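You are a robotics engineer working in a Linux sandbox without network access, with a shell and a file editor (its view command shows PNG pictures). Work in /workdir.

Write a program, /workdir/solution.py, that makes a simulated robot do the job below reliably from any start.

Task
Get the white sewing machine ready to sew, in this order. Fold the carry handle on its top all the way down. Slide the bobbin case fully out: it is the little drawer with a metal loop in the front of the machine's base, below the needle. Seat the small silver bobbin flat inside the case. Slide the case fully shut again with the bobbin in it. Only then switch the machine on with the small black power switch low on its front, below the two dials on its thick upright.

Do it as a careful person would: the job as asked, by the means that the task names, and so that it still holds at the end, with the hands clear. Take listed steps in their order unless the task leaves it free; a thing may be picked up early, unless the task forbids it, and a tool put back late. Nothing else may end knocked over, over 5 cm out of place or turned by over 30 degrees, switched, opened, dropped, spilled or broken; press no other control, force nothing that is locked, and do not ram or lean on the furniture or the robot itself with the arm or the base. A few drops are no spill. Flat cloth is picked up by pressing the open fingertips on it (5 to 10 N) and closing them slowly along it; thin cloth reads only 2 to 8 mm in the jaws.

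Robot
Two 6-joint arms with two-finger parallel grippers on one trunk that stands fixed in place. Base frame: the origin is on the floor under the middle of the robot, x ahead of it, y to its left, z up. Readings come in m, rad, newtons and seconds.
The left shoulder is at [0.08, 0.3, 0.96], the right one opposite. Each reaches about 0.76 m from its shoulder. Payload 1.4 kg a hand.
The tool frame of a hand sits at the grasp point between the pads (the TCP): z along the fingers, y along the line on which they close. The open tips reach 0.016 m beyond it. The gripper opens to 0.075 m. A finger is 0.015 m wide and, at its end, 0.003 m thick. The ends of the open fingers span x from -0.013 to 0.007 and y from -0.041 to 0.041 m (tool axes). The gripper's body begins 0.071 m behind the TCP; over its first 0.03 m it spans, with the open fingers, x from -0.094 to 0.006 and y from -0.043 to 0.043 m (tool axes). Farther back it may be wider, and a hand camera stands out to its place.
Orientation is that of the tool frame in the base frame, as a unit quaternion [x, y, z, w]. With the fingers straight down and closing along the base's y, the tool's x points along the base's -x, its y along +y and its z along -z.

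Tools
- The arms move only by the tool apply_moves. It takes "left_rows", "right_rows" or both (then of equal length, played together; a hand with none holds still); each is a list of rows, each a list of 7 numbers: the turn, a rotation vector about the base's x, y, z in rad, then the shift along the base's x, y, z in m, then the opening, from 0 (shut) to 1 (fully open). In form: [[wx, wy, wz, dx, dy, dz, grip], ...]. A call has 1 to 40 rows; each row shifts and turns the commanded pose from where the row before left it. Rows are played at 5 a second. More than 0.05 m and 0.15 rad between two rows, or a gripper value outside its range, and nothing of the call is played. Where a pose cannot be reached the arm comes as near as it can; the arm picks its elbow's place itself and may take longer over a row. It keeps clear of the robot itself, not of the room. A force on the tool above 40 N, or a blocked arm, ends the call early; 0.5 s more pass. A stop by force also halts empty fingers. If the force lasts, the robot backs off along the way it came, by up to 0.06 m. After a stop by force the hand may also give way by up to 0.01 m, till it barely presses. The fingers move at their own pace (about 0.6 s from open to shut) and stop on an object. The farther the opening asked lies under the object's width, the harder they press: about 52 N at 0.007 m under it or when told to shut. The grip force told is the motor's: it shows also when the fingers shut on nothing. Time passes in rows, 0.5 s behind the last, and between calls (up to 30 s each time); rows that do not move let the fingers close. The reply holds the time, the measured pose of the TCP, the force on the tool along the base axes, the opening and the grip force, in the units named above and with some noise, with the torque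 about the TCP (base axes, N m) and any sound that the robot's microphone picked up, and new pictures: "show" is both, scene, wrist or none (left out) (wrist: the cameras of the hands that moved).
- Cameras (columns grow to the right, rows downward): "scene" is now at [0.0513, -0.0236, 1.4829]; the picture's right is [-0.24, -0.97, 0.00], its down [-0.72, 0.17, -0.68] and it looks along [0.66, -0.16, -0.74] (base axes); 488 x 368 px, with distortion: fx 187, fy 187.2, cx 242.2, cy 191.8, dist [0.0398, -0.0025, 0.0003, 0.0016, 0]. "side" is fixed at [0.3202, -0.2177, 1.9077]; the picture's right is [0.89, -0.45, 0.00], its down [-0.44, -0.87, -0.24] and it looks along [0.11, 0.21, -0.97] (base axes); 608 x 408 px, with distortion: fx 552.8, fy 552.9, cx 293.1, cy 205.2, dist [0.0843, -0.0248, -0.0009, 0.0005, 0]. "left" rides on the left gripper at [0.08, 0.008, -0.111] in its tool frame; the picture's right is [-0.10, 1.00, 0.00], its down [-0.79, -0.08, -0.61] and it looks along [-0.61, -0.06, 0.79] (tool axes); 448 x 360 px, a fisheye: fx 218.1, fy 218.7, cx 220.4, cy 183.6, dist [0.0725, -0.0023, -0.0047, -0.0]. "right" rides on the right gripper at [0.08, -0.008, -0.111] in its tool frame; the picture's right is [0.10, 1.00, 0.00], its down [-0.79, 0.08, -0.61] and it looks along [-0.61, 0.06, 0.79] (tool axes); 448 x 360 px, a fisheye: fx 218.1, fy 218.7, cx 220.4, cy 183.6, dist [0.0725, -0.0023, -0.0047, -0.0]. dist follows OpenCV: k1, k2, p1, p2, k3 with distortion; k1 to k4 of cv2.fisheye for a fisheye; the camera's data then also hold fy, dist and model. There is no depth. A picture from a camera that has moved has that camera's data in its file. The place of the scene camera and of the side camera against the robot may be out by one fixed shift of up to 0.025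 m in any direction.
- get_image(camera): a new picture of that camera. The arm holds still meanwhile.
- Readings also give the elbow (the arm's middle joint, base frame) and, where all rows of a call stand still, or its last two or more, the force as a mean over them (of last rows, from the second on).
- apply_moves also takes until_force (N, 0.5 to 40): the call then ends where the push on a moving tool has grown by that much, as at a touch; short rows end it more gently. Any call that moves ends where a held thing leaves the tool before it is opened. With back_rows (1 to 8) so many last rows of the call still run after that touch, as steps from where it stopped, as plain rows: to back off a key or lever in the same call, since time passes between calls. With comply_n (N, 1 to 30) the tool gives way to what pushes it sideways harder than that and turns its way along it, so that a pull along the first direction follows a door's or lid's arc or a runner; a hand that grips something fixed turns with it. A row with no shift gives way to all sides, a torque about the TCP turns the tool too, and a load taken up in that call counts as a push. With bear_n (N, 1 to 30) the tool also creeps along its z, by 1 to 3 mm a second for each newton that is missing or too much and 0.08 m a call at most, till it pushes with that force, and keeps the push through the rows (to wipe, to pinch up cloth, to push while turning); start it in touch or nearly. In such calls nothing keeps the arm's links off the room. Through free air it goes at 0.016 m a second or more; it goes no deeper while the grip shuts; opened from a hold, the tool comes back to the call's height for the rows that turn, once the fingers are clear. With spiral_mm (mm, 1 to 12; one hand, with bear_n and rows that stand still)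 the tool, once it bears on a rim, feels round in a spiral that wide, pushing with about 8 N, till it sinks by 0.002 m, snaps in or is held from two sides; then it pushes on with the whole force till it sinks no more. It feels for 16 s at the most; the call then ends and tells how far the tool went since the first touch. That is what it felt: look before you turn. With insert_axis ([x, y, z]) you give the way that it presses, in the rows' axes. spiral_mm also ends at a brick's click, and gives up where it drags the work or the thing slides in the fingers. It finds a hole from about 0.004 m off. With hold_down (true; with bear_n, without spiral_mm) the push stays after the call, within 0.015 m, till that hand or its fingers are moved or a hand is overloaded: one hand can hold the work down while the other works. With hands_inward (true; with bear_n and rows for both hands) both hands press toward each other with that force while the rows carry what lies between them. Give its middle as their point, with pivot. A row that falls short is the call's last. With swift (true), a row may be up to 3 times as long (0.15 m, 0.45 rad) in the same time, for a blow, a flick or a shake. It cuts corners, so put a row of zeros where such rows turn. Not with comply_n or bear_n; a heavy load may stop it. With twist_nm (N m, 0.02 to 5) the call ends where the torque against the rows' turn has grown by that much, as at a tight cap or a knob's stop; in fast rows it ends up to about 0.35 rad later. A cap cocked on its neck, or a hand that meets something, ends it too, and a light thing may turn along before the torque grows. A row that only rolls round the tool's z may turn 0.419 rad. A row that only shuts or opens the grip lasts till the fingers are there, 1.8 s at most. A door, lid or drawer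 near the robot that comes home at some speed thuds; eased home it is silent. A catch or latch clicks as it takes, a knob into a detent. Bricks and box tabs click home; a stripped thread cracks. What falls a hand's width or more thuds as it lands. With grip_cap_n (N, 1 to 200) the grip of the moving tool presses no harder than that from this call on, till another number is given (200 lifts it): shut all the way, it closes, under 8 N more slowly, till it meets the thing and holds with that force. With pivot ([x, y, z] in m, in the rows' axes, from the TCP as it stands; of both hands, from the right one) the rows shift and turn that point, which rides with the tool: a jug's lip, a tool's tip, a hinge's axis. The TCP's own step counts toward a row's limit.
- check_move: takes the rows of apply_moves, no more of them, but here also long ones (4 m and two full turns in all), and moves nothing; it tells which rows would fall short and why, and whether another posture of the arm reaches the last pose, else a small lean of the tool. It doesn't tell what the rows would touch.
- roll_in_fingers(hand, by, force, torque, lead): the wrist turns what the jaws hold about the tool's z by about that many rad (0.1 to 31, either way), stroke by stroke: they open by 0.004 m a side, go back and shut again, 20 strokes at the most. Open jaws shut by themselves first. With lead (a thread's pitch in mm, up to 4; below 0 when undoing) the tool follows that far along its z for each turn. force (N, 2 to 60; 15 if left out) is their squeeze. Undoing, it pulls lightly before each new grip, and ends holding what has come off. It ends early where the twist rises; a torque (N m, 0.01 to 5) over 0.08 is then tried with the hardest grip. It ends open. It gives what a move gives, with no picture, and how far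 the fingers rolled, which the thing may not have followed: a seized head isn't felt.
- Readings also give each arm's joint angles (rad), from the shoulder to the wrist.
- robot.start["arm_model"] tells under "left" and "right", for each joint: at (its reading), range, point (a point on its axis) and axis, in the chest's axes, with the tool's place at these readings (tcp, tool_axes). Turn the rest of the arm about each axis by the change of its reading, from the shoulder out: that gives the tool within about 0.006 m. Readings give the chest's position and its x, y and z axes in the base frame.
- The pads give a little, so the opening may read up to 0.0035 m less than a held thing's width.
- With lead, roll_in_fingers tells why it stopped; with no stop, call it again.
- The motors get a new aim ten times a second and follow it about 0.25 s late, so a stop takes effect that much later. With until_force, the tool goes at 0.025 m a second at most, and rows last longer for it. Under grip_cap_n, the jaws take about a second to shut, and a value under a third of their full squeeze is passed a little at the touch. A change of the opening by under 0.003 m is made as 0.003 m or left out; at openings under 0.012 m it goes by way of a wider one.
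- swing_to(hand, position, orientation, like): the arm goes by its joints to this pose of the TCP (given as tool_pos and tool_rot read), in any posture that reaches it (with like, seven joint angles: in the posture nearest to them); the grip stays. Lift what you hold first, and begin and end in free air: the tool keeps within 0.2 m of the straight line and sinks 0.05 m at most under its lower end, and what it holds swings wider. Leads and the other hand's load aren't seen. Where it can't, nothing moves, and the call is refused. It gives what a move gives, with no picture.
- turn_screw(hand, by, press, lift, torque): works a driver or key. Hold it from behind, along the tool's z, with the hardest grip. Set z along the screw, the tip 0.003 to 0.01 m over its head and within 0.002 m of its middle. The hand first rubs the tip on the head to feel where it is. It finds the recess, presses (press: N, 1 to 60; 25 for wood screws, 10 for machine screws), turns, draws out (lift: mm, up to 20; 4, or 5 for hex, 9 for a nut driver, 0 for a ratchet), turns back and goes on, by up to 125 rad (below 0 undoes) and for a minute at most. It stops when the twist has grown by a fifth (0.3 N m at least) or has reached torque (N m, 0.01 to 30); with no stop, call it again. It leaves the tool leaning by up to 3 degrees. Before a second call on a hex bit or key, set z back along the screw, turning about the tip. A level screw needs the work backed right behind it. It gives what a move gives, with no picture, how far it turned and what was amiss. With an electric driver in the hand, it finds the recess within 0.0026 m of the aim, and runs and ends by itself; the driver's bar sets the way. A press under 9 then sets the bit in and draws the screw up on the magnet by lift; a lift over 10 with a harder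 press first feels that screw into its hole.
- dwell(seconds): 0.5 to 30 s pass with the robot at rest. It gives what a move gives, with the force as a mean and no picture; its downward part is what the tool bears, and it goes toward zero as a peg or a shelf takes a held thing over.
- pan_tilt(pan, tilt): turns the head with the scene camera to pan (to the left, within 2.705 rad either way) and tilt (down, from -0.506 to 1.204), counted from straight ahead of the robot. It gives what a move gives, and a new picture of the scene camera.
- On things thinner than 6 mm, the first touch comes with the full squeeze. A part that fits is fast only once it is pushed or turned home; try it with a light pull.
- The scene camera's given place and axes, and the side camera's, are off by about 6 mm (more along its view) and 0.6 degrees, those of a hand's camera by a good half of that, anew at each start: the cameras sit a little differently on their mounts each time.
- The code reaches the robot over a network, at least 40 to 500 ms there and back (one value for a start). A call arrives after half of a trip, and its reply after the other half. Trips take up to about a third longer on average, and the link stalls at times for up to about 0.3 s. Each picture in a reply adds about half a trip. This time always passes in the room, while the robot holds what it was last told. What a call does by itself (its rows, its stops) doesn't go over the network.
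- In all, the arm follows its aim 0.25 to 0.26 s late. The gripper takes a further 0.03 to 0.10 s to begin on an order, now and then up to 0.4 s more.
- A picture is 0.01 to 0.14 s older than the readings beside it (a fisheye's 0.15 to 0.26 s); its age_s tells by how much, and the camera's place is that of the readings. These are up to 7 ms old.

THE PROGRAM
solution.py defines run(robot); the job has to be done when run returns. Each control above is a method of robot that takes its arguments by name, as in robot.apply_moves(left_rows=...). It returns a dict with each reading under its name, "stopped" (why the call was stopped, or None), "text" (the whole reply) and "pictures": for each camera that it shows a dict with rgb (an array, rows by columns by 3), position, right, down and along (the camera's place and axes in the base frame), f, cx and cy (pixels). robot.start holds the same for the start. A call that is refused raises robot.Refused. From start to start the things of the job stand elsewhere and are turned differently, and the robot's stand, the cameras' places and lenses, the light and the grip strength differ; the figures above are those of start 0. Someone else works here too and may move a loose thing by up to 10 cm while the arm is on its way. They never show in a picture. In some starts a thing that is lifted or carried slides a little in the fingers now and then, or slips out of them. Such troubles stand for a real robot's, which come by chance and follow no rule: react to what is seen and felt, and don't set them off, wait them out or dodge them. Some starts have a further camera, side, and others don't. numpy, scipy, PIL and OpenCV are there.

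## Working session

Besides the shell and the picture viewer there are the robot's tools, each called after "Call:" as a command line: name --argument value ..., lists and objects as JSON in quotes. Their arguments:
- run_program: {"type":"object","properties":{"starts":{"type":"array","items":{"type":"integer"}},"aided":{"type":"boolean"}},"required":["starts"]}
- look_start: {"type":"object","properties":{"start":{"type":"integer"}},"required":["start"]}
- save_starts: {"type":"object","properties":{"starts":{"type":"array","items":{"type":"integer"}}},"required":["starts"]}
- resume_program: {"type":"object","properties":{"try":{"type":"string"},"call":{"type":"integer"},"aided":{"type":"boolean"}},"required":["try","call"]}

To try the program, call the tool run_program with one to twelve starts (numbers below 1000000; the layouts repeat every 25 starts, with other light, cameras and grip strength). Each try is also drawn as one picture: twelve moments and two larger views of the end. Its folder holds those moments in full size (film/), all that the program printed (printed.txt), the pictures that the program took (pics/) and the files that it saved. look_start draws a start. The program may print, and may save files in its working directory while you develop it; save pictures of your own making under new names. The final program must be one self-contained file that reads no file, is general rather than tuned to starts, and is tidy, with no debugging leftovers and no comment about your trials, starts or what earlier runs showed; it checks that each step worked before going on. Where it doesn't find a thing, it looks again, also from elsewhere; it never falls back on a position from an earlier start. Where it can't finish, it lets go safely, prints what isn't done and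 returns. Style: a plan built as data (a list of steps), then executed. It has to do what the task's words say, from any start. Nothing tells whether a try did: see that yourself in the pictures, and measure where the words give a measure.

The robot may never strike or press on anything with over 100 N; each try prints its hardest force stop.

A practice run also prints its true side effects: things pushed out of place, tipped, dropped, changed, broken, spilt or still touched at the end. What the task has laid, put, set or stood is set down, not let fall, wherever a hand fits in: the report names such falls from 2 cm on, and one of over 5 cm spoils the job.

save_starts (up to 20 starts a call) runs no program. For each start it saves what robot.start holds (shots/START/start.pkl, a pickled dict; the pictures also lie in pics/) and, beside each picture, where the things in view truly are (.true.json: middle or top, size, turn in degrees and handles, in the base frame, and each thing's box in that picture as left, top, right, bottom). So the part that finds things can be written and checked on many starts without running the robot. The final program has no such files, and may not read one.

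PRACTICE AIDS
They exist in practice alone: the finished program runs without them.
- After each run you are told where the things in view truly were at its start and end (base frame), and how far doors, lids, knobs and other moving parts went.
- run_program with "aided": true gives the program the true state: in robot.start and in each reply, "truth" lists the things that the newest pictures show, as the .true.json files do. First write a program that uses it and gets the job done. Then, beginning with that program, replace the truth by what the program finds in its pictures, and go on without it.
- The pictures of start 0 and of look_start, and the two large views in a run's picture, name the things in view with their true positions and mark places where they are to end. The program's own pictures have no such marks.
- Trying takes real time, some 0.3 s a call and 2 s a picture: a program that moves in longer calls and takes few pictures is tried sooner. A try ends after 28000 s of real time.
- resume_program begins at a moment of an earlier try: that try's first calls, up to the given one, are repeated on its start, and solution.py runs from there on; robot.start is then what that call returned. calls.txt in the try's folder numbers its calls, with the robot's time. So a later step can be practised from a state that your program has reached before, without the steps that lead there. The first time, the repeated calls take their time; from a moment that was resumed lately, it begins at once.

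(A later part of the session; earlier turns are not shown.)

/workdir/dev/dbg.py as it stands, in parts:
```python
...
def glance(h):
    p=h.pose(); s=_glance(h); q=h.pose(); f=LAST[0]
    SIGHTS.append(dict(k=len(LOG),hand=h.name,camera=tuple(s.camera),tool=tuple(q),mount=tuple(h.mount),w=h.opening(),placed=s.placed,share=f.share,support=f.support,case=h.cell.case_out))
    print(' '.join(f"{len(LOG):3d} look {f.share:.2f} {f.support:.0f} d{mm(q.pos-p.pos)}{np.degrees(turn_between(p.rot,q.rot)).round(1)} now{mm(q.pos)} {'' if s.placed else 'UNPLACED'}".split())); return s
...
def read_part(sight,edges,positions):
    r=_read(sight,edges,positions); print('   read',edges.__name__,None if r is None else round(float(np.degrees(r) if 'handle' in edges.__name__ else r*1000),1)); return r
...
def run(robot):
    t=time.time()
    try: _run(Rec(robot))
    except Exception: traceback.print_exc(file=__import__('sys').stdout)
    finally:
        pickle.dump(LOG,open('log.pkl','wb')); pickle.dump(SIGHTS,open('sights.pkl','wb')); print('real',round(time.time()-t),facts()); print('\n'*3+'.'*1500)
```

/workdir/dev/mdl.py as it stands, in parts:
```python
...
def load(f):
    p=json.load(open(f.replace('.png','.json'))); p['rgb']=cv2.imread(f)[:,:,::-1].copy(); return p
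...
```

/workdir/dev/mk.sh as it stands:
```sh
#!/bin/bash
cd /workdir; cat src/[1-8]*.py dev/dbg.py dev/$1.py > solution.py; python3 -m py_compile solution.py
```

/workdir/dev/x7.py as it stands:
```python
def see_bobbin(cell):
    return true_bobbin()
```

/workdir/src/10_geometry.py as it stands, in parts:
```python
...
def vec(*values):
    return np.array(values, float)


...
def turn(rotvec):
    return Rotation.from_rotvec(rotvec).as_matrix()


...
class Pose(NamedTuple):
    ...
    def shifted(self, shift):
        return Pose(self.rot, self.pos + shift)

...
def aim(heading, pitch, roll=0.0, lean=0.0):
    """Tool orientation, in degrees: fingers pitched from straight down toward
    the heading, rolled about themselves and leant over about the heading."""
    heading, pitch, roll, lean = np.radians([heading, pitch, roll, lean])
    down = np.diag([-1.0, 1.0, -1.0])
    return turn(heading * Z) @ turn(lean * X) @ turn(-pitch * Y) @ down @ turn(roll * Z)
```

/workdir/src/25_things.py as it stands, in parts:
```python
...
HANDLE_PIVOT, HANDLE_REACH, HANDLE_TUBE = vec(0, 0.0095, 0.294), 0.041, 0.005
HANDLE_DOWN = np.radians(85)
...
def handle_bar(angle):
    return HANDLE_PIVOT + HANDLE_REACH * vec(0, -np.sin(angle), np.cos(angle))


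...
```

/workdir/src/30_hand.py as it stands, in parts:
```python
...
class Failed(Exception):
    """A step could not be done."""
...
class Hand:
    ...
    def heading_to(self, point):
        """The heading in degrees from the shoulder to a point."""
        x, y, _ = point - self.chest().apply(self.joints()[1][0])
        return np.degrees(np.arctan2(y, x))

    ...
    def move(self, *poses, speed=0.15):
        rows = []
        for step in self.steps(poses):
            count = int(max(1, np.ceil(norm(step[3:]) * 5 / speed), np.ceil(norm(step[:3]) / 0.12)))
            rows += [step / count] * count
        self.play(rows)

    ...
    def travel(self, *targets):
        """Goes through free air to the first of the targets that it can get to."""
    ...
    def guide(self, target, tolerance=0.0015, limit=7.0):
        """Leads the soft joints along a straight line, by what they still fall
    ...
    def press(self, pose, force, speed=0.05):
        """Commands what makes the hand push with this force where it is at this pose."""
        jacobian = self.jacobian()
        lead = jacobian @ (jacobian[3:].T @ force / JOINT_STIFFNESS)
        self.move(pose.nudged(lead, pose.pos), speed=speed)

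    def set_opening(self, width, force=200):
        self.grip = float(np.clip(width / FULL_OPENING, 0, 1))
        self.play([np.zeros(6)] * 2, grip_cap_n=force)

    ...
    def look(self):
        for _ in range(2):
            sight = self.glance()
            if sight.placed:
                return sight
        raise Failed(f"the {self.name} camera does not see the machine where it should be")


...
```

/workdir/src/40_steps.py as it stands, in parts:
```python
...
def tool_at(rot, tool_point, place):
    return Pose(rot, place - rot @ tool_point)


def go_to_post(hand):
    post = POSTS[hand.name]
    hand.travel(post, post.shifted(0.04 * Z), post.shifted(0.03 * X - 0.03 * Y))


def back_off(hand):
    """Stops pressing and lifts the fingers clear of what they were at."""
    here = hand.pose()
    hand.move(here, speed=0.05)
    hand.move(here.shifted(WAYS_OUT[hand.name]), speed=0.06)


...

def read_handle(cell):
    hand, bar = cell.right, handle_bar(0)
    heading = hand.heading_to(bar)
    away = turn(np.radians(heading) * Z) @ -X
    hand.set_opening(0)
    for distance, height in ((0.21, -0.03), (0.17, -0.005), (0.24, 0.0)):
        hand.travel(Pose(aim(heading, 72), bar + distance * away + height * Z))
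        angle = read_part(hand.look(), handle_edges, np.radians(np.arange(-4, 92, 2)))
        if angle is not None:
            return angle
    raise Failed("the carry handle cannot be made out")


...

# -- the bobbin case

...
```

```bash
cd /workdir; python3 - <<'E'
p='src/40_steps.py'; s=open(p).read()
a=s.index('def read_handle'); b=s.index('# -- the bobbin case')
s=s[:a]+'''def facing_handle(hand, distance, height):
    bar = handle_bar(0)
    heading = hand.heading_to(bar)
    return Pose(aim(heading, 72), bar + turn(np.radians(heading) * Z) @ vec(-distance, 0, height))


def fold_handle(cell):
    """Lays the shut fingers on the bar and draws it forward and down to its stop."""
    hand = cell.right
    hand.set_opening(0)
    hand.travel(facing_handle(hand, 0.21, -0.03))
    hand.look()
    rot = hand.travel(facing_handle(hand, 0.16, 0.0)).rot
    hand.glance()

    def on_bar(angle):
        return tool_at(rot, vec(0.006, 0, -0.004), handle_bar(angle) + HANDLE_TUBE * Z)

    above = on_bar(0).shifted(0.014 * Z)
    hand.move(facing_handle(hand, 0.1, 0.03), above)
    hand.guide(above, tolerance=0.003)
    for angle in np.linspace(0, HANDLE_DOWN, 9):
        hand.press(on_bar(angle), -2.8 * Z - 1.2 * np.cos(angle) * Y)
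    hand.press(on_bar(HANDLE_DOWN), -4 * Z)
    back_off(hand)


def handle_is_down(cell):
    hand, angles = cell.right, np.arccos(np.linspace(1, 0, 41))
    for distance, height in ((0.21, -0.03), (0.17, -0.005), (0.24, 0.0)):
        hand.travel(facing_handle(hand, distance, height))
        angle = read_part(hand.look(), handle_edges, angles)
        if angle is not None:
            go_to_post(hand)
            return angle > HANDLE_DOWN - np.radians(6)
    raise Failed("the carry handle cannot be made out")


'''+s[b:]
open(p,'w').write(s)
E
sed -i "s/'.'\*1500/'.'*2600/" dev/dbg.py; dev/mk.sh x7
```

```text
(no output)
```

Call:
run_program --starts '[16,2]' --aided true

```text
start 16: the program ran to its end; ended at 243 s after 222 calls; force stops 0; side effects: none; picture: runs/012_start16/film.png
truly, at the start (base frame, m): sewing machine carry handle middle [0.513, 0.053, 1.095], turned to 0.0 degrees (shut 0.0, open 85.0); bobbin case middle [0.366, 0.09, 0.806], slid to 0.0 (shut 0.0, open 0.052); bobbin middle [0.275, 0.22, 0.776], turned -75.0 degrees; sewing machine bobbin case top [0.375, 0.099, 0.803], turned -45.0 degrees; sewing machine power middle [0.568, -0.118, 0.865], slid to 0.0 (shut 0.0, open 0.01); presser foot lever middle [0.434, 0.124, 0.898], slid to 0.0 (shut 0.0, open 0.012); sewing machine start key middle [0.366, 0.112, 0.955], slid to -0.0 (shut 0.0, open 0.003); sewing machine reverse key middle [0.391, 0.087, 0.955], slid to -0.0 (shut 0.0, open 0.003); sewing machine length dial middle [0.55, -0.108, 0.92], turned to 100.0 degrees (shut 0.0, open 150.0); sewing machine tension dial middle [0.423, 0.041, 1.02], turned to 50.0 degrees (shut 0.0, open 100.0); sewing machine middle [0.509, 0.042, 0.916], turned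 -45.0 degrees; sewing machine stitch dial middle [0.55, -0.108, 0.995], turned to 0.0 degrees (shut 0.0, open 110.0); sewing machine plug middle [0.678, -0.226, 0.88], turned -135.0 degrees; sewing machine handwheel middle [0.662, -0.111, 0.995], turned to 0.0 degrees (shut 0.0, open 360.0); sewing machine cord middle [0.689, -0.162, 0.789]; thread spool middle [0.612, -0.011, 1.09], turned 135.0 degrees
truly, at the end (base frame, m): sewing machine carry handle middle [0.491, 0.031, 1.067], turned to 85.0 degrees (shut 0.0, open 85.0); bobbin case middle [0.366, 0.09, 0.806], slid to 0.0 (shut 0.0, open 0.052); bobbin middle [0.371, 0.1, 0.809], turned -100.0 degrees; sewing machine bobbin case top [0.375, 0.099, 0.803], turned -45.0 degrees; sewing machine power middle [0.575, -0.125, 0.865], slid to 0.01 (shut 0.0, open 0.01); sewing machine start key middle [0.366, 0.112, 0.955], slid to -0.0 (shut 0.0, open 0.003); sewing machine reverse key middle [0.391, 0.087, 0.955], slid to -0.0 (shut 0.0, open 0.003); presser foot lever middle [0.434, 0.124, 0.897], slid to 0.0007 (shut 0.0, open 0.012); sewing machine length dial middle [0.55, -0.108, 0.92], turned to 100.0 degrees (shut 0.0, open 150.0); sewing machine stitch dial middle [0.55, -0.108, 0.995], turned to 0.0 degrees (shut 0.0, open 110.0); sewing machine tension dial middle [0.423, 0.041, 1.02], turned to 50.0 degrees (shut 0.0, open 100.0); sewing machine middle [0.509, 0.042, 0.916], turned -45.0 degrees; sewing machine plug middle [0.678, -0.226, 0.88], turned -135.0 degrees; sewing machine handwheel middle [0.662, -0.111, 0.995], turned to 0.0 degrees (shut 0.0, open 360.0); thread spool middle [0.612, -0.011, 1.09], turned 135.0 degrees; sewing machine cord middle [0.689, -0.162, 0.789]
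truly, parts that move: sewing machine carry handle turns from 0 (shut) to 85 (open) degrees: 0 at the start, 0 to 85 on the way, 85 at the end; bobbin case slides from 0 (shut) to 52 (open) mm: 0 at the start, 0 to 52 on the way, 0 at the end; sewing machine power slides from 0 (shut) to 10 (open) mm: 0 at the start, 0 to 10 on the way, 10 at the end; presser foot lever slides from 0 (shut) to 12 (open) mm: 0 at the start, 0 to 0.7 on the way, 0.7 at the end; sewing machine start key slides from 0 (shut) to 3 (open) mm: -0 at the start, -0 to -0 on the way, -0 at the end; sewing machine reverse key slides from 0 (shut) to 3 (open) mm: -0 at the start, -0 to -0 on the way, -0 at the end; sewing machine length dial turns from 0 (shut) to 150 (open) degrees: 100 at the start, 100 to 100 on the way, 100 at the end; sewing machine tension dial turns from 0 (shut) to 100 (open) degrees: 50 at the start, 50 to 50 on the way, 50 at the end
.............................................................................................................................................................................................................................................................................................................................................................................................................................................................................................................................................................................................................................................................................................................................................................................................................................................................................................................................................................................................................................................................................................................................................................................................................................................................................................................................................................................................................................................................................................................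......................................................................................................................................................................................................................................................................................................................................................................................................................................................................................................................................................................................................................................................................................................................................................................................................................................................................................................................................................................................................................................................................................

start 2: the program ran to its end; ended at 231 s after 233 calls; force stops 0; side effects: none; picture: runs/012_start2/film.png
truly, at the start (base frame, m): sewing machine carry handle middle [0.583, -0.018, 1.095], turned to 0.0 degrees (shut 0.0, open 85.0); bobbin case middle [0.436, 0.019, 0.806], slid to 0.0 (shut 0.0, open 0.052); bobbin middle [0.218, 0.233, 0.776], turned 162.0 degrees; sewing machine bobbin case top [0.445, 0.028, 0.803], turned -45.0 degrees; sewing machine power middle [0.639, -0.188, 0.865], slid to 0.0 (shut 0.0, open 0.01); sewing machine length dial middle [0.621, -0.178, 0.92], turned to 100.0 degrees (shut 0.0, open 150.0); sewing machine start key middle [0.437, 0.041, 0.955], slid to -0.0 (shut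 0.0, open 0.003); presser foot lever middle [0.504, 0.053, 0.898], slid to 0.0 (shut 0.0, open 0.012); sewing machine stitch dial middle [0.62, -0.179, 0.995], turned to 0.0 degrees (shut 0.0, open 110.0); sewing machine reverse key middle [0.462, 0.016, 0.955], slid to -0.0 (shut 0.0, open 0.003); sewing machine tension dial middle [0.493, -0.03, 1.02], turned to 50.0 degrees (shut 0.0, open 100.0); sewing machine middle [0.58, -0.028, 0.916], turned -45.0 degrees; sewing machine plug middle [0.749, -0.296, 0.88], turned -135.0 degrees; sewing machine handwheel middle [0.733, -0.181, 0.995], turned to 0.0 degrees (shut 0.0, open 360.0); sewing machine cord middle [0.76, -0.232, 0.789]; thread spool middle [0.682, -0.081, 1.09], turned 135.0 degrees
truly, at the end (base frame, m): sewing machine carry handle middle [0.562, -0.04, 1.067], turned to 85.0 degrees (shut 0.0, open 85.0); bobbin case middle [0.437, 0.019, 0.806], slid to 0.0 (shut 0.0, open 0.052); bobbin middle [0.446, 0.029, 0.809], turned 155.0 degrees; sewing machine bobbin case top [0.446, 0.028, 0.803], turned -45.0 degrees; sewing machine power middle [0.647, -0.195, 0.865], slid to 0.01 (shut 0.0, open 0.01); sewing machine start key middle [0.437, 0.04, 0.955], slid to -0.0 (shut 0.0, open 0.003); sewing machine reverse key middle [0.462, 0.016, 0.955], slid to -0.0 (shut 0.0, open 0.003); presser foot lever middle [0.505, 0.053, 0.897], slid to 0.0007 (shut 0.0, open 0.012); sewing machine length dial middle [0.622, -0.179, 0.92], turned to 100.0 degrees (shut 0.0, open 150.0); sewing machine stitch dial middle [0.621, -0.179, 0.995], turned to 0.0 degrees (shut 0.0, open 110.0); sewing machine tension dial middle [0.494, -0.03, 1.02], turned to 50.0 degrees (shut 0.0, open 100.0); sewing machine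 middle [0.58, -0.029, 0.916], turned -45.0 degrees; sewing machine plug middle [0.749, -0.296, 0.88], turned -135.0 degrees; sewing machine handwheel middle [0.734, -0.181, 0.995], turned to 0.0 degrees (shut 0.0, open 360.0); thread spool middle [0.683, -0.081, 1.09], turned 135.0 degrees; sewing machine cord middle [0.76, -0.232, 0.789]
truly, parts that move: sewing machine carry handle turns from 0 (shut) to 85 (open) degrees: 0 at the start, 0 to 85 on the way, 85 at the end; bobbin case slides from 0 (shut) to 52 (open) mm: 0 at the start, 0 to 52 on the way, 0 at the end; sewing machine power slides from 0 (shut) to 10 (open) mm: 0 at the start, 0 to 10 on the way, 10 at the end; sewing machine length dial turns from 0 (shut) to 150 (open) degrees: 100 at the start, 100 to 100 on the way, 100 at the end; sewing machine start key slides from 0 (shut) to 3 (open) mm: -0 at the start, -0 to -0 on the way, -0 at the end; presser foot lever slides from 0 (shut) to 12 (open) mm: 0 at the start, 0 to 0.7 on the way, 0.7 at the end; sewing machine stitch dial turns from 0 (shut) to 110 (open) degrees: 0 at the start, 0 to 0 on the way, 0 at the end; sewing machine reverse key slides from 0 (shut) to 3 (open) mm: -0 at the start, -0 to -0 on the way, -0 at the end
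................................................................................................................................................................................................................................................................................................................................................................................................................................................................................................................................................................................................................................................................................................................................................................................................................................................................................................................................................................................................................................................................................................................................................................................................................................................................................................................................................................................................................................................................................................................................................................................................................................................................................................................................................................................................................................................................................................................................................................................................................................................................................................................................................................................................................................................................................................................................................................................................................................................................................................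...................................................................................................
```

```bash
cd /workdir; cp -r src src_v1; sed 's/ M\[.*//; s/\[ /[/g; s/ \]/]/g' runs/012_start2/printed.txt | grep -v '^\.\.\.' | awk '!/ look /||NR%1==0' | cut -c1-150 | sed -n '1,24p;60,125p'; python3 - <<'E'
import pickle
L=pickle.load(open('/workdir/runs/012_start2/log.pkl','rb'))
print([(r.get('time_s'),t['now']) for _,r in L[::12] for t in r.get('truth') or [] if t['name']=='presser foot lever'])
E
```

```text
== find the sewing machine 0.0
   mount left 0.98
7 travel r at[31.4 -280.7 138.8] miss[1.4 -0.7 -1.2][-0.5 0.2 -0.5] F[0.1 0.8 -0.8] w0.0751 | H0.0 C0.0 P0.0 B[-441. -71. 6.]0
   mount right 0.93
9 look 0.83 193 d[0.6 6.6 17.][3.4 -1. 1.2] now[32. -274.1 155.7]
== fold the carry handle down 7.1
10 open r at[30.6 -273.2 156.] F[0.2 0.3 -0.3] w0.0 | H0.0 C0.0 P0.0 B[-441. -71. 6.]0
12 travel r at[-60.5 -194.2 295.8] miss[0.8 -2.8 -9.2][-1.7 0.3 -0.] F[-0.7 -1.2 1.6] w0.0 | H0.0 C0.0 P0.0 B[-441. -71. 6.]0
13 look 0.68 126 d[-5.9 -3.7 -0.3][-0.8 -0.6 0.5] now[-66.4 -197.8 295.6]
15 travel r at[-48.4 -144.7 334.6] miss[-1.7 -1.2 -0.4][-0. -0.2 -0.] F[0. -0.2 0.1] w0.0 | H0.0 C0.0 P0.0 B[-441. -71. 6.]0
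16 look 0.66 79 d[-0.4 0.5 1.3][-0.4 -0.1 0.] now[-48.8 -144.3 335.8]
18 guide r at[1.6 15.3 361.2] miss[-0.1 0.4 2.8][0.4 -0.3 -0.] F[0.5 1.2 -0.9] w0.0 | H0.0 C0.0 P0.0 B[-441. -71. 6.]0
19 press3.0 r at[2.1 15.7 342.4] miss[0.5 0.8 -2.][-0.6 0.1 -0.] F[0.5 0.5 -3.2] w0.0 | H-0.0 C0.0 P0.0 B[-441. -71. 6.]0
20 press3.0 r at[2.3 13.2 342.7] miss[0.7 5.8 -1.][0.5 -0.1 0.1] F[-0.3 -2.5 -2.8] w0.0 | H2.8 C0.0 P0.0 B[-441. -71. 6.]0
21 press3.0 r at[2.6 5.8 342.1] miss[1. 5.8 0.5][0.5 -0.1 -0.2] F[0.1 -1.1 -3.3] w0.0 | H12.6 C0.0 P0.0 B[-441. -71. 6.]0
22 press3.0 r at[2.8 -0.4 340.4] miss[1.1 6.4 2.2][0.7 -0.1 -0.3] F[0.1 -1. -3.4] w0.0 | H20.9 C0.0 P0.0 B[-441. -71. 6.]0
23 press2.9 r at[2.6 -7. 337.6] miss[1. 5.8 3.9][0.9 -0.1 -0.] F[0.3 -0.4 -3.6] w0.0 | H30.4 C0.0 P0.0 B[-441. -71. 6.]0
24 press2.9 r at[2.8 -13.3 333.6] miss[1.1 4.6 5.6][0.9 -0.1 -0.2] F[0.4 0.2 -3.8] w0.0 | H40.5 C0.0 P0.0 B[-441. -71. 6.]0
25 press2.8 r at[2.7 -16.9 330.3] miss[1. 5. 8.7][1.1 -0.3 -0.3] F[0.7 1.5 -4.3] w0.0 | H47.2 C0.0 P0.0 B[-441. -71. 6.]0
26 press2.8 r at[3. -20.8 324.7] miss[1.3 3.8 10.2][1. -0.3 -0.4] F[1.2 3.2 -4.8] w0.0 | H57.4 C0.0 P0.0 B[-441. -71. 6.]0
27 press2.8 r at[2.6 -25.6 306.6] miss[0.9 0.3 -0.4][-0.5 0.3 -0.3] F[0.6 1.8 -3.4] w0.0 | H85.0 C0.0 P0.0 B[-441. -71. 6.]0
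28 press4.0 r at[2. -25.5 306.1] miss[0.3 0.4 -0.9][-0.6 0.3 -0.4] F[0.7 2.2 -4.6] w0.0 | H85.0 C0.0 P0.0 B[-441. -71. 6.]0
32 travel r at[-58.9 -187.2 308.8] miss[2.4 4.2 3.8][0.4 -0.4 0.1] F[-0.2 -0. -0.4] w0.0 | H85.0 C0.0 P0.0 B[-441. -71. 6.]0
33 look 0.67 97 d[1.5 -0.7 -0.4][0.2 0. -0.1] now[-57.4 -187.8 308.4]
   read case_edges 21.5
67 press5.0 l at[-139.5 -138.1 48.1] miss[-0.1 -6.2 0.8][-1.3 -0.4 -0.7] F[-0.5 -3.9 1.] w0.0065 | H85.0 C0.0281 P0.0 B[-441. -71. 6.]0
68 look 0.67 183 d[-0.1 -0.4 0.1][-0.2 -0.1 -0.] now[-139.6 -138.4 48.2]
   read case_edges 28.0
69 press5.0 l at[-139.6 -146.4 48.5] miss[-0.2 -8. 1.2][-1.7 -0.4 -0.6] F[-0.3 -3.5 0.8] w0.0065 | H85.0 C0.0363 P0.0 B[-441. -71. 6.]0
70 look 0.66 176 d[0.2 -0.3 -0.1][-0.2 0. 0.] now[-139.4 -146.7 48.4]
   read case_edges 36.5
71 press5.0 l at[-139.3 -155.6 48.4] miss[0.1 -8.8 1.1][-2.2 -0.6 -0.7] F[-0.8 -3.4 1.8] w0.0065 | H85.0 C0.0455 P0.0 B[-441. -71. 6.]0
72 look 0.65 172 d[-0.4 -0.4 0.5][-0.2 -0.1 -0.] now[-139.7 -156. 48.9]
   read case_edges 45.5
73 press5.0 l at[-139.6 -162.4 48.8] miss[-0.2 -6.4 1.6][-1.8 -0.6 -0.6] F[-0.8 -3.9 1.9] w0.0065 | H85.0 C0.052 P0.0 B[-441. -71. 6.]0
74 look 0.64 170 d[-0.1 -0.3 0.1][-0.1 -0. -0.1] now[-139.7 -162.6 49.]
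   read case_edges 52.0
75 press5.0 l at[-139.8 -163.2 49.2] miss[-0.4 -0.6 1.9][-1. -0.5 -0.4] F[-1.2 -5.1 2.5] w0.0065 | H85.0 C0.052 P0.0 B[-441. -71. 6.]0
76 look 0.65 174 d[0.1 0.5 -0.1][-0. 0.1 0.1] now[-139.7 -162.7 49.1]
   read case_edges 52.0
78 open l at[-139.3 -161.5 49.8] F[-0.2 -0.1 0.1] w0.0204 | H85.0 C0.052 P0.0 B[-441. -71. 6.]0
81 look 0.70 217 d[-0.2 -3.5 -3.][0.2 0.2 -0.3] now[-142.9 -164.5 79.1]
   read case_edges 52.0
== seat the bobbin in the case 84.3
83 travel l at[-257.1 -140.8 138.] miss[2.9 -0.8 -2.][0.5 -0.1 0.2] F[-0.3 0.2 -0.1] w0.0204 | H85.0 C0.052 P0.0 B[-441. -71. 6.]0
84 open l at[-258.4 -140.6 136.8] F[-0.4 0.2 1.1] w0.0445 | H85.0 C0.052 P0.0 B[-441. -71. 6.]0
85 look 0.79 145 d[1.2 0.5 -1.9][-0.2 -0.7 -0.8] now[-257.2 -140.1 135.]
       check_move left hand would fall short row 1, 2, 3 (row 1: the arm would meet the robot's body; short by 0.044 m and 0.105 rad; no clear posture
       check_move left hand would fall short row 1, 2, 3 (row 1: the arm would meet the robot's body; short by 0.037 m and 0.052 rad; no clear posture
       check_move left hand would fall short row 1, 2, 3 (row 1: the arm would meet the robot's body; short by 0.036 m and 0.14 rad; no clear posture 
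       check_move left hand would fall short row 1, 2, 3 (row 1: the arm would meet the robot's body; short by 0.018 m and 0.035 rad; no clear posture
       check_move left hand would fall short row 1, 2, 3 (row 1: the arm would meet the robot's body; short by 0.061 m and 0.175 rad; no clear posture
       check_move left hand would fall short row 2, 3 (row 2: the arm would meet the robot's body; short by 0.012 m and 0.0 rad; no clear posture reac
       check_move left hand would fall short row 2, 3 (row 2: the arm would meet the robot's body; short by 0.036 m and 0.0 rad; no clear posture reac
95 travel l at[-437.6 -70.2 118.7] miss[3.9 1.3 1.6][0.7 -0.2 0.4] F[-0.3 0.2 -2.5] w0.0445 | H85.0 C0.052 P0.0 B[-441. -71. 6.]0
96 look 0.83 51 d[-3.6 3.6 -4.7][1.5 -0.6 1.1] now[-441.2 -66.7 113.9]
97 guide l at[-440.3 -71. 69.2] miss[1.3 0.6 2.2][0.4 -0.3 0.3] F[0.1 0.1 -2.3] w0.0445 | H85.0 C0.052 P0.0 B[-441. -71. 6.]0
98 look 0.95 35 d[-0.1 2.3 0.3][0.4 0. 0.5] now[-440.3 -68.7 69.6]
100 guide l at[-441.6 -72.6 39.2] miss[-0.1 -1. 0.1][-0.1 0.2 0.] F[0.3 0.3 -4.3] w0.0445 | H85.0 C0.052 P0.0 B[-441. -71. 6.]0
101 look 0.84 26 d[0. 0. 0.][0. 0. 0.] now[-441.6 -72.6 39.2] UNPLACED
104 guide l at[-441.7 -71.5 17.2] miss[-0.1 0.1 0.1][0. 0. -0.2] F[0.5 0.2 -5.7] w0.0445 | H85.0 C0.052 P0.0 B[-441. -71. 6.]0
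105 look 0.00 0 d[0. 0. 0.][0. 0. 0.] now[-441.7 -71.5 17.2] UNPLACED
106 open l at[-442.4 -72.1 15.8] F[0.2 0.2 -2.4] w0.0201 | H85.0 C0.052 P0.0 B[-442. -67. 6.]1
107 look 0.00 0 d[0. 0. 0.][0. 0. 0.] now[-442.4 -72.1 15.8] UNPLACED
109 look 0.93 13 d[0. 0. 0.][0. 0. 0.] now[-444.5 -73.6 63.7] UNPLACED
111 travel l at[-189.4 -132.5 96.9] miss[-0.8 -1.9 2.2][-0.3 -0.4 0.1] F[-0. 0.4 -0.] w0.0201 | H85.0 C0.052 P0.0 B[-186. -136. 91.]13
112 look 0.67 216 d[3.1 -6.7 6.6][-1.6 0.9 -1.2] now[-186.3 -139.2 103.5]
114 look 0.67 233 d[-0.2 1.1 0.1][0.2 0.2 -0.1] now[-142.6 -116.5 81.6]
118 guide l at[-139.2 -114.6 77.5] miss[-0.6 0. -2.2][0. 0.3 -0.1] F[0.2 0.1 -0.7] w0.0201 | H85.0 C0.052 P0.0 B[-139. -112. 64.]14
119 look 0.67 231 d[-0. 0.7 -0.3][0. -0.1 0.1] now[-139.3 -113.9 77.2]
121 guide l at[-139. -110.1 61.4] miss[-0.4 0.5 -0.3][-0.1 0. 0.3] F[1.5 0.7 -4.2] w0.0201 | H85.0 C0.052 P0.0 B[-139. -107. 49.]14
122 look 0.69 215 d[0. 0. -0.][-0. 0.1 0.] now[-139. -110.1 61.3]
127 guide l at[-137.1 -109.8 52.1] miss[1.5 0.8 2.5][0.2 -0.2 0.] F[3.3 0.8 -8.5] w0.0201 | H85.0 C0.052 P0.0 B[-136. -107. 41.]10
128 look 0.69 202 d[-0. 0.5 1.1][-0.1 -0. 0.] now[-137.1 -109.3 53.2]
129 open l at[-135.2 -108.9 52.7] F[2.7 0.6 -7.7] w0.0269 | H85.0 C0.0519 P0.0 B[-136. -106. 39.]0
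130 look 0.68 200 d[0. 0.9 0.3][-0. 0. 0.1] now[-135.2 -108. 53.]
134 guide l at[-138. -115.7 79.8] miss[0.6 -1.1 0.2][-0.3 -0.1 -0.] F[-0.2 -0.3 1.4] w0.0269 | H85.0 C0.0519 P0.0 B[-136. -106. 39.]0
135 look 0.67 225 d[-0.2 -0.3 -1.3][0.1 0.1 0.1] now[-138.2 -116. 78.5]
137 travel l at[-166.5 -139.2 99.] miss[1. 1.5 -3.2][-0.1 0.8 -0.2] F[0.2 -0.3 0.1] w0.0269 | H85.0 C0.0519 P0.0 B[-136. -106. 39.]0
138 look 0.72 236 d[-0.2 -1.7 1.2][-0.1 -0. 0.2] now[-166.7 -140.9 100.2]
== slide the bobbin case shut 134.2
139 open l at[-167.9 -141.1 98.8] F[-0.2 -0.3 1.1] w0.0201 | H85.0 C0.0519 P0.0 B[-136. -106. 39.]0
141 travel l at[-167.9 -140.8 98.9] miss[-0.4 -0.1 -3.3][-0.2 0.7 0.2] F[0.3 0.1 0.] w0.0201 | H85.0 C0.0519 P0.0 B[-136. -106. 39.]0
142 look 0.71 238 d[-0.3 -0.1 0.3][-0.1 0.1 -0.1] now[-168.1 -140.9 99.2]
   read case_edges 52.0
144 look 0.70 237 d[0.4 -0.1 -0.5][-0.2 -0. 0.] now[-139.8 -168.4 74.5]
147 guide l at[-137.2 -170.3 71.7] miss[0.3 -0.6 -1.5][-0.1 -0. -0.1] F[0.8 0.2 -1.4] w0.0201 | H85.0 C0.0519 P0.0 B[-136. -106. 39.]0
148 look 0.70 230 d[-0.5 -0.1 -0.][0.1 0.1 0.1] now[-137.8 -170.4 71.7]
   read case_edges 52.0
154 guide l at[-140.3 -161.9 40.6] miss[-2.8 0.9 -6.6][-0. 0.7 -0.] F[0.5 0.2 -1.4] w0.0201 | H85.0 C0.0516 P0.0 B[-136. -106. 39.]0
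[(0.0, 0.0), (None, 0.0), (26.5, 0.0001), (None, 0.0001), (53.1, 0.0001), (64.5, 0.0002), (76.0, 0.0002), (None, 0.0003), (95.9, 0.0003), (None, 0.0003), (119.4, 0.0003), (130.9, 0.0003), (141.3, 0.0003), (None, 0.0004), (None, 0.0005), (178.9, 0.0006), (192.3, 0.0006), (None, 0.0006), (None, 0.0007), (225.4, 0.0007)]
```

```bash
cd /workdir; cat > dev/pl.sh <<'E'
#!/bin/bash
# compact log view: pl.sh run from to
sed -E 's/\[ /[/g; s/ \]/]/g; s/\.([] ])/\1/g; s/-0([] ])/0\1/g' /workdir/runs/$1*/printed.txt | grep -v '^\.\.\.' | cut -c1-${W:-165}
E
chmod +x dev/pl.sh; dev/pl.sh 012_start2 | sed -n '126,300p' | grep -v " look " | sed 's/H85.0 //; s/B\[[^]]*\]0//' | grep -v "read case"; dev/pl.sh 012_start16 | grep "guide\|read [hk]\|HEARD\|==" | sed 's/H85.0 //; s/ M\[.*//'
```

```text
155 open l at[-139.8 -159.1 41.5] F[0.8 -0.3 -2.1] w0.0082 | C0.0513 P0.0  M[0.58, -0.028]-45.0
156 press2.0 l at[-139.6 -157.2 41.7] miss[0.2 1.9 0.2][0.1 -0.1 0.1] F[-0.3 1.6 0.6] w0.0082 | C0.0513 P0.0  M[0.58, -0.028]-45.0
158 press3.0 l at[-139.4 -158.9 43.4] miss[0.4 0.7 2][-0.2 -0.2 -0.2] F[-0.1 2.8 0.2] w0.0078 | C0.051 P0.0  M[0.58, -0.028]-45.0
160 press4.0 l at[-140.2 -157.9 43.3] miss[-0.4 1.4 1.8][-0.1 0 -0.3] F[-0.1 3.7 0.3] w0.0078 | C0.0501 P0.0  M[0.58, -0.028]-45.0
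162 press5.0 l at[-139.7 -152.9 43.2] miss[0.1 5.4 1.7][0.6 0.4 0] F[0.6 4.1 -0.7] w0.0078 | C0.0445 P0.0  M[0.58, -0.028]-45.0
164 press5.0 l at[-139.9 -147 43.3] miss[-0.1 5.8 1.8][1.1 0.5 0] F[0.8 4.1 -1.5] w0.0078 | C0.0385 P0.0  M[0.58, -0.028]-45.0
166 press5.0 l at[-140 -139.9 42.9] miss[-0.2 6.8 1.4][1.6 0.7 0.3] F[1.4 4.1 -2.7] w0.0078 | C0.0316 P0.0  M[0.58, -0.028]-45.0
168 press5.0 l at[-140.1 -130.1 42.4] miss[-0.3 9.6 1][2.2 0.8 0.1] F[1.1 3.4 -2.4] w0.0078 | C0.0218 P0.0  M[0.58, -0.028]-45.0
170 press5.0 l at[-139.9 -120.7 42.3] miss[-0.1 9.1 0.9][2.5 1.1 0.4] F[2 3.9 -4.3] w0.0078 | C0.0123 P0.0  M[0.58, -0.028]-45.0
172 press5.0 l at[-139.6 -109.7 42.3] miss[0.2 10.3 0.8][3.1 0.8 0.4] F[1.6 3.5 -4.1] w0.0078 | C0.002 P0.0  M[0.58, -0.028]-45.0
      HEARD thud
174 press5.0 l at[-139.2 -107.5 41.4] miss[0.6 2.2 0][2.3 1 0.3] F[2.6 5.4 -6.1] w0.0078 | C-0.0 P0.0  M[0.58, -0.028]-45.0
176 press6.0 l at[-139.5 -107.4 41.9] miss[0.3 0.3 0.5][1.4 0.8 0] F[2.1 6.5 -4.6] w0.0078 | C-0.0 P0.0  M[0.58, -0.028]-45.0
179 open l at[-140.2 -108.6 40.9] F[1.2 0.6 -2.2] w0.0197 | C-0.0 P0.0  M[0.58, -0.028]-45.0
== take the left hand away 178.9
184 travel l at[-255.6 -138.8 138.3] miss[4.4 1.2 -1.7][0.4 -0.1 0] F[-0.3 -0.3 -0.8] w0.0201 | C0.0 P0.0  M[0.58, -0.028]-45.0
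== switch the machine on 182.1
185 open r at[31.5 -279.1 141.9] F[0.2 0.9 -1.7] w0.0 | C0.0 P0.0  M[0.58, -0.028]-45.0
187 travel r at[124.9 -138.5 131] miss[-0.1 -3.5 1][0 0.4 -0.3] F[0.7 1.1 -0.5] w0.0 | C0.0 P0.0  M[0.58, -0.028]-45.0
   read knob_edges -0.5
190 travel r at[134.2 -123.4 101.3] miss[-0.2 1.6 3.5][-0.1 0.2 0.1] F[-0.9 -1.9 1.1] w0.0 | C0.0 P0.0  M[0.58, -0.028]-45.0
195 guide r at[133.8 -104.7 96.2] miss[-0.5 0.3 -1.5][-0.1 0.4 -0.1] F[0.7 1.3 -0.3] w0.0 | C0.0 P0.0  M[0.58, -0.028]-45.0
199 guide r at[134.4 -84.3 98.9] miss[0 0.7 1.1][0.2 -0.4 0.4] F[1.3 2.3 -1] w0.0 | C0.0 P0.0  M[0.58, -0.028]-45.0
200 press2.0 r at[142 -88.8 98.4] miss[7.7 -3.8 0.6][-0.1 -0.6 -1.7] F[0.8 0.3 -0.1] w0.0 | C0.0 P0.0  M[0.58, -0.028]-45.0
202 press2.0 r at[140.4 -84.9 99.5] miss[0.7 0.1 1.7][0.1 -0.1 -0.4] F[1.5 -0.6 0.2] w0.0 | C-0.0 P0.0  M[0.58, -0.028]-45.0
204 press3.0 r at[140.1 -85.2 99] miss[0.6 -0.2 1.2][-0.1 0 -0.1] F[2.9 0 0.2] w0.0 | C0.0 P0.0  M[0.58, -0.028]-45.0
206 press4.0 r at[140.2 -84.5 98.8] miss[0.6 0.5 1.1][-0.1 0 0] F[3.3 -1.1 0.5] w0.0 | C0.0 P0.0001  M[0.58, -0.028]-45.0
208 press5.0 r at[140 -84.3 99] miss[0.3 0.7 1.2][-0.2 -0.2 0] F[4.3 -1.2 0.5] w0.0 | C-0.0 P0.0001  M[0.58, -0.028]-45.0
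210 press6.0 r at[140.5 -84.3 100] miss[0.7 0.7 2.2][-0.1 -0.3 -0.1] F[5.3 -1.1 0.4] w0.0 | C-0.0 P0.0001  M[0.58, -0.028]-45.0
212 press7.0 r at[140.3 -83.5 99.8] miss[0.4 1.5 2][0 -0.4 0.3] F[6.1 -1.7 0.6] w0.0 | C0.0 P0.0002  M[0.58, -0.028]-45.0
214 press8.0 r at[140.6 -82.8 101.1] miss[0.6 2.2 3.4][0.1 -0.5 0.1] F[6.5 -2.7 0.8] w0.0 | C0.0 P0.0003  M[0.58, -0.028]-45.0
216 press9.0 r at[141.6 -82.8 100.7] miss[1.4 2.2 3][-0.1 -0.6 0] F[6.8 -3.7 1.2] w0.0 | C-0.0 P0.0015  M[0.58, -0.028]-45.0
218 press10.0r at[147.8 -82.4 103.7] miss[6.4 2.6 5.9][0.3 -1.2 -0.5] F[6.2 -5.3 1.4] w0.0 | C-0.0 P0.0078  M[0.58, -0.028]-45.0
220 press10.0r at[150.7 -82.7 104.5] miss[2.8 2.3 6.7][0.4 -1.2 -0.3] F[7.5 -3.7 0.9] w0.0 | C-0.0 P0.01  M[0.58, -0.028]-45.0
222 press10.0r at[150.8 -82.6 104.3] miss[0.4 2.4 6.5][0.3 -0.9 0.3] F[8.7 -2.3 0.6] w0.0 | C0.0 P0.01  M[0.58, -0.028]-45.0
224 press11.0r at[151.5 -82.1 104.2] miss[0.9 2.8 6.4][0.6 -1.1 0.4] F[10 -2 0.2] w0.0 | C0.0 P0.01  M[0.58, -0.029]-45.0
229 travel r at[125.7 -136.5 121.5] miss[0.7 -1.5 -8.5][-0.7 0.4 0.1] F[-3.1 -3.3 3.5] w0.0 | C0.0 P0.01  M[0.58, -0.029]-45.0
   read knob_edges 10.5
== take the hands away 225.4
232 travel l at[-257.3 -138.8 138.1] miss[2.7 1.2 -1.9][0.5 0 0.1] F[-0.2 -0.3 -0.2] w0.0201 | C0.0 P0.01  M[0.58, -0.029]-45.0
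234 travel r at[33.3 -276.5 139.3] miss[3.3 3.5 -0.7][-0.2 -0.4 0.3] F[-0.3 0 -0.2] w0.0 | C0.0 P0.01  M[0.58, -0.029]-45.0
The sewing machine is ready to sew.
real 471 | C0.0 P0.01  M[0.58, -0.029]-45.0



== find the sewing machine 0.0
== fold the carry handle down 7.6
18 guide r at[2.4 15.4 358.1] miss[1.7 0.3 -0.4][-0.1 0 0.1] F[0.1 -0.5 0.1] w0.0 | H0.0 C0.0 P0.0 B[-291 -40 6]0
   read handle_edges 84.3
== slide the bobbin case out 41.0
49 guide l at[-136 -117.1 72.8] miss[1.5 0.7 -0.3][0.3 -0.1 0.1] F[0.1 0 -0.4] w0.0198 | C0.0 P0.0 B[-291 -40 6]0
53 guide l at[-137.6 -111.8 52.3] miss[-0.1 -1 5.1][0 0.3 0] F[3.8 2 -7.5] w0.0198 | C-0.0 P0.0 B[-291 -40 6]0
== seat the bobbin in the case 95.2
98 guide l at[-292.3 -40.5 66.2] miss[-0.1 -0.5 -0.8][0 -0.2 -0.1] F[0.1 0 -0.6] w0.045 | C0.052 P0.0 B[-291 -40 6]0
100 guide l at[-290.7 -39.9 40.7] miss[1.6 0.1 1.6][-0.1 -0.2 0] F[0.3 0.3 -2.7] w0.045 | C0.052 P0.0 B[-291 -40 6]0
105 guide l at[-293.8 -40.1 20.7] miss[-1.5 -0.1 3.6][0.3 0.5 0.1] F[2.2 1 -12.1] w0.045 | C0.052 P0.0 B[-291 -40 6]0
117 guide l at[-139 -115.2 84.5] miss[1.4 0.3 -0.3][0 -0.2 0.1] F[0.1 0 0.5] w0.0201 | C0.052 P0.0 B[-139 -112 73]14
120 guide l at[-140.1 -112 66.5] miss[0.3 -0.5 -0.3][0.1 0.3 0] F[0.9 0.7 -3.2] w0.0201 | C0.052 P0.0 B[-140 -109 55]14
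123 guide l at[-139.9 -111.6 54.6] miss[0.5 -0.1 -0.2][-0.1 0 -0.1] F[1.3 0.8 -4] w0.0201 | C0.052 P0.0 B[-139 -108 43]14
130 guide l at[-139.8 -114.9 84.8] miss[0.5 0.6 0][0 -0.1 0.1] F[-1 -0.5 2.9] w0.027 | C0.052 P0.0 B[-139 -109 39]0
== slide the bobbin case shut 145.1
142 guide l at[-136 -170.5 73.3] miss[1.5 -0.8 0.1][-0.2 -0.4 0.3] F[-0.6 -0.1 1.4] w0.0201 | C0.052 P0.0 B[-139 -109 39]0
146 guide l at[-137.3 -163.5 51.6] miss[0.2 -0.8 4.4][0.5 0 0] F[3.3 1.4 -7] w0.0201 | C0.0518 P0.0 B[-138 -108 39]0
      HEARD thud
== take the left hand away 192.5
== switch the machine on 196.0
   read knob_edges -0.5
190 guide r at[133.3 -103.9 98.5] miss[-1.1 1.1 0.7][0.4 0.1 0.3] F[0.9 2 -1.2] w0.0 | C0.0 P0.0 B[-139 -57 39]0
196 guide r at[134.1 -84.8 95.5] miss[-0.2 0.2 -2.2][-0.2 0.1 0.1] F[0 0.4 -0.1] w0.0 | C0.0 P0.0 B[-139 -57 39]0
   read knob_edges 11.0
== take the hands away 236.7
```

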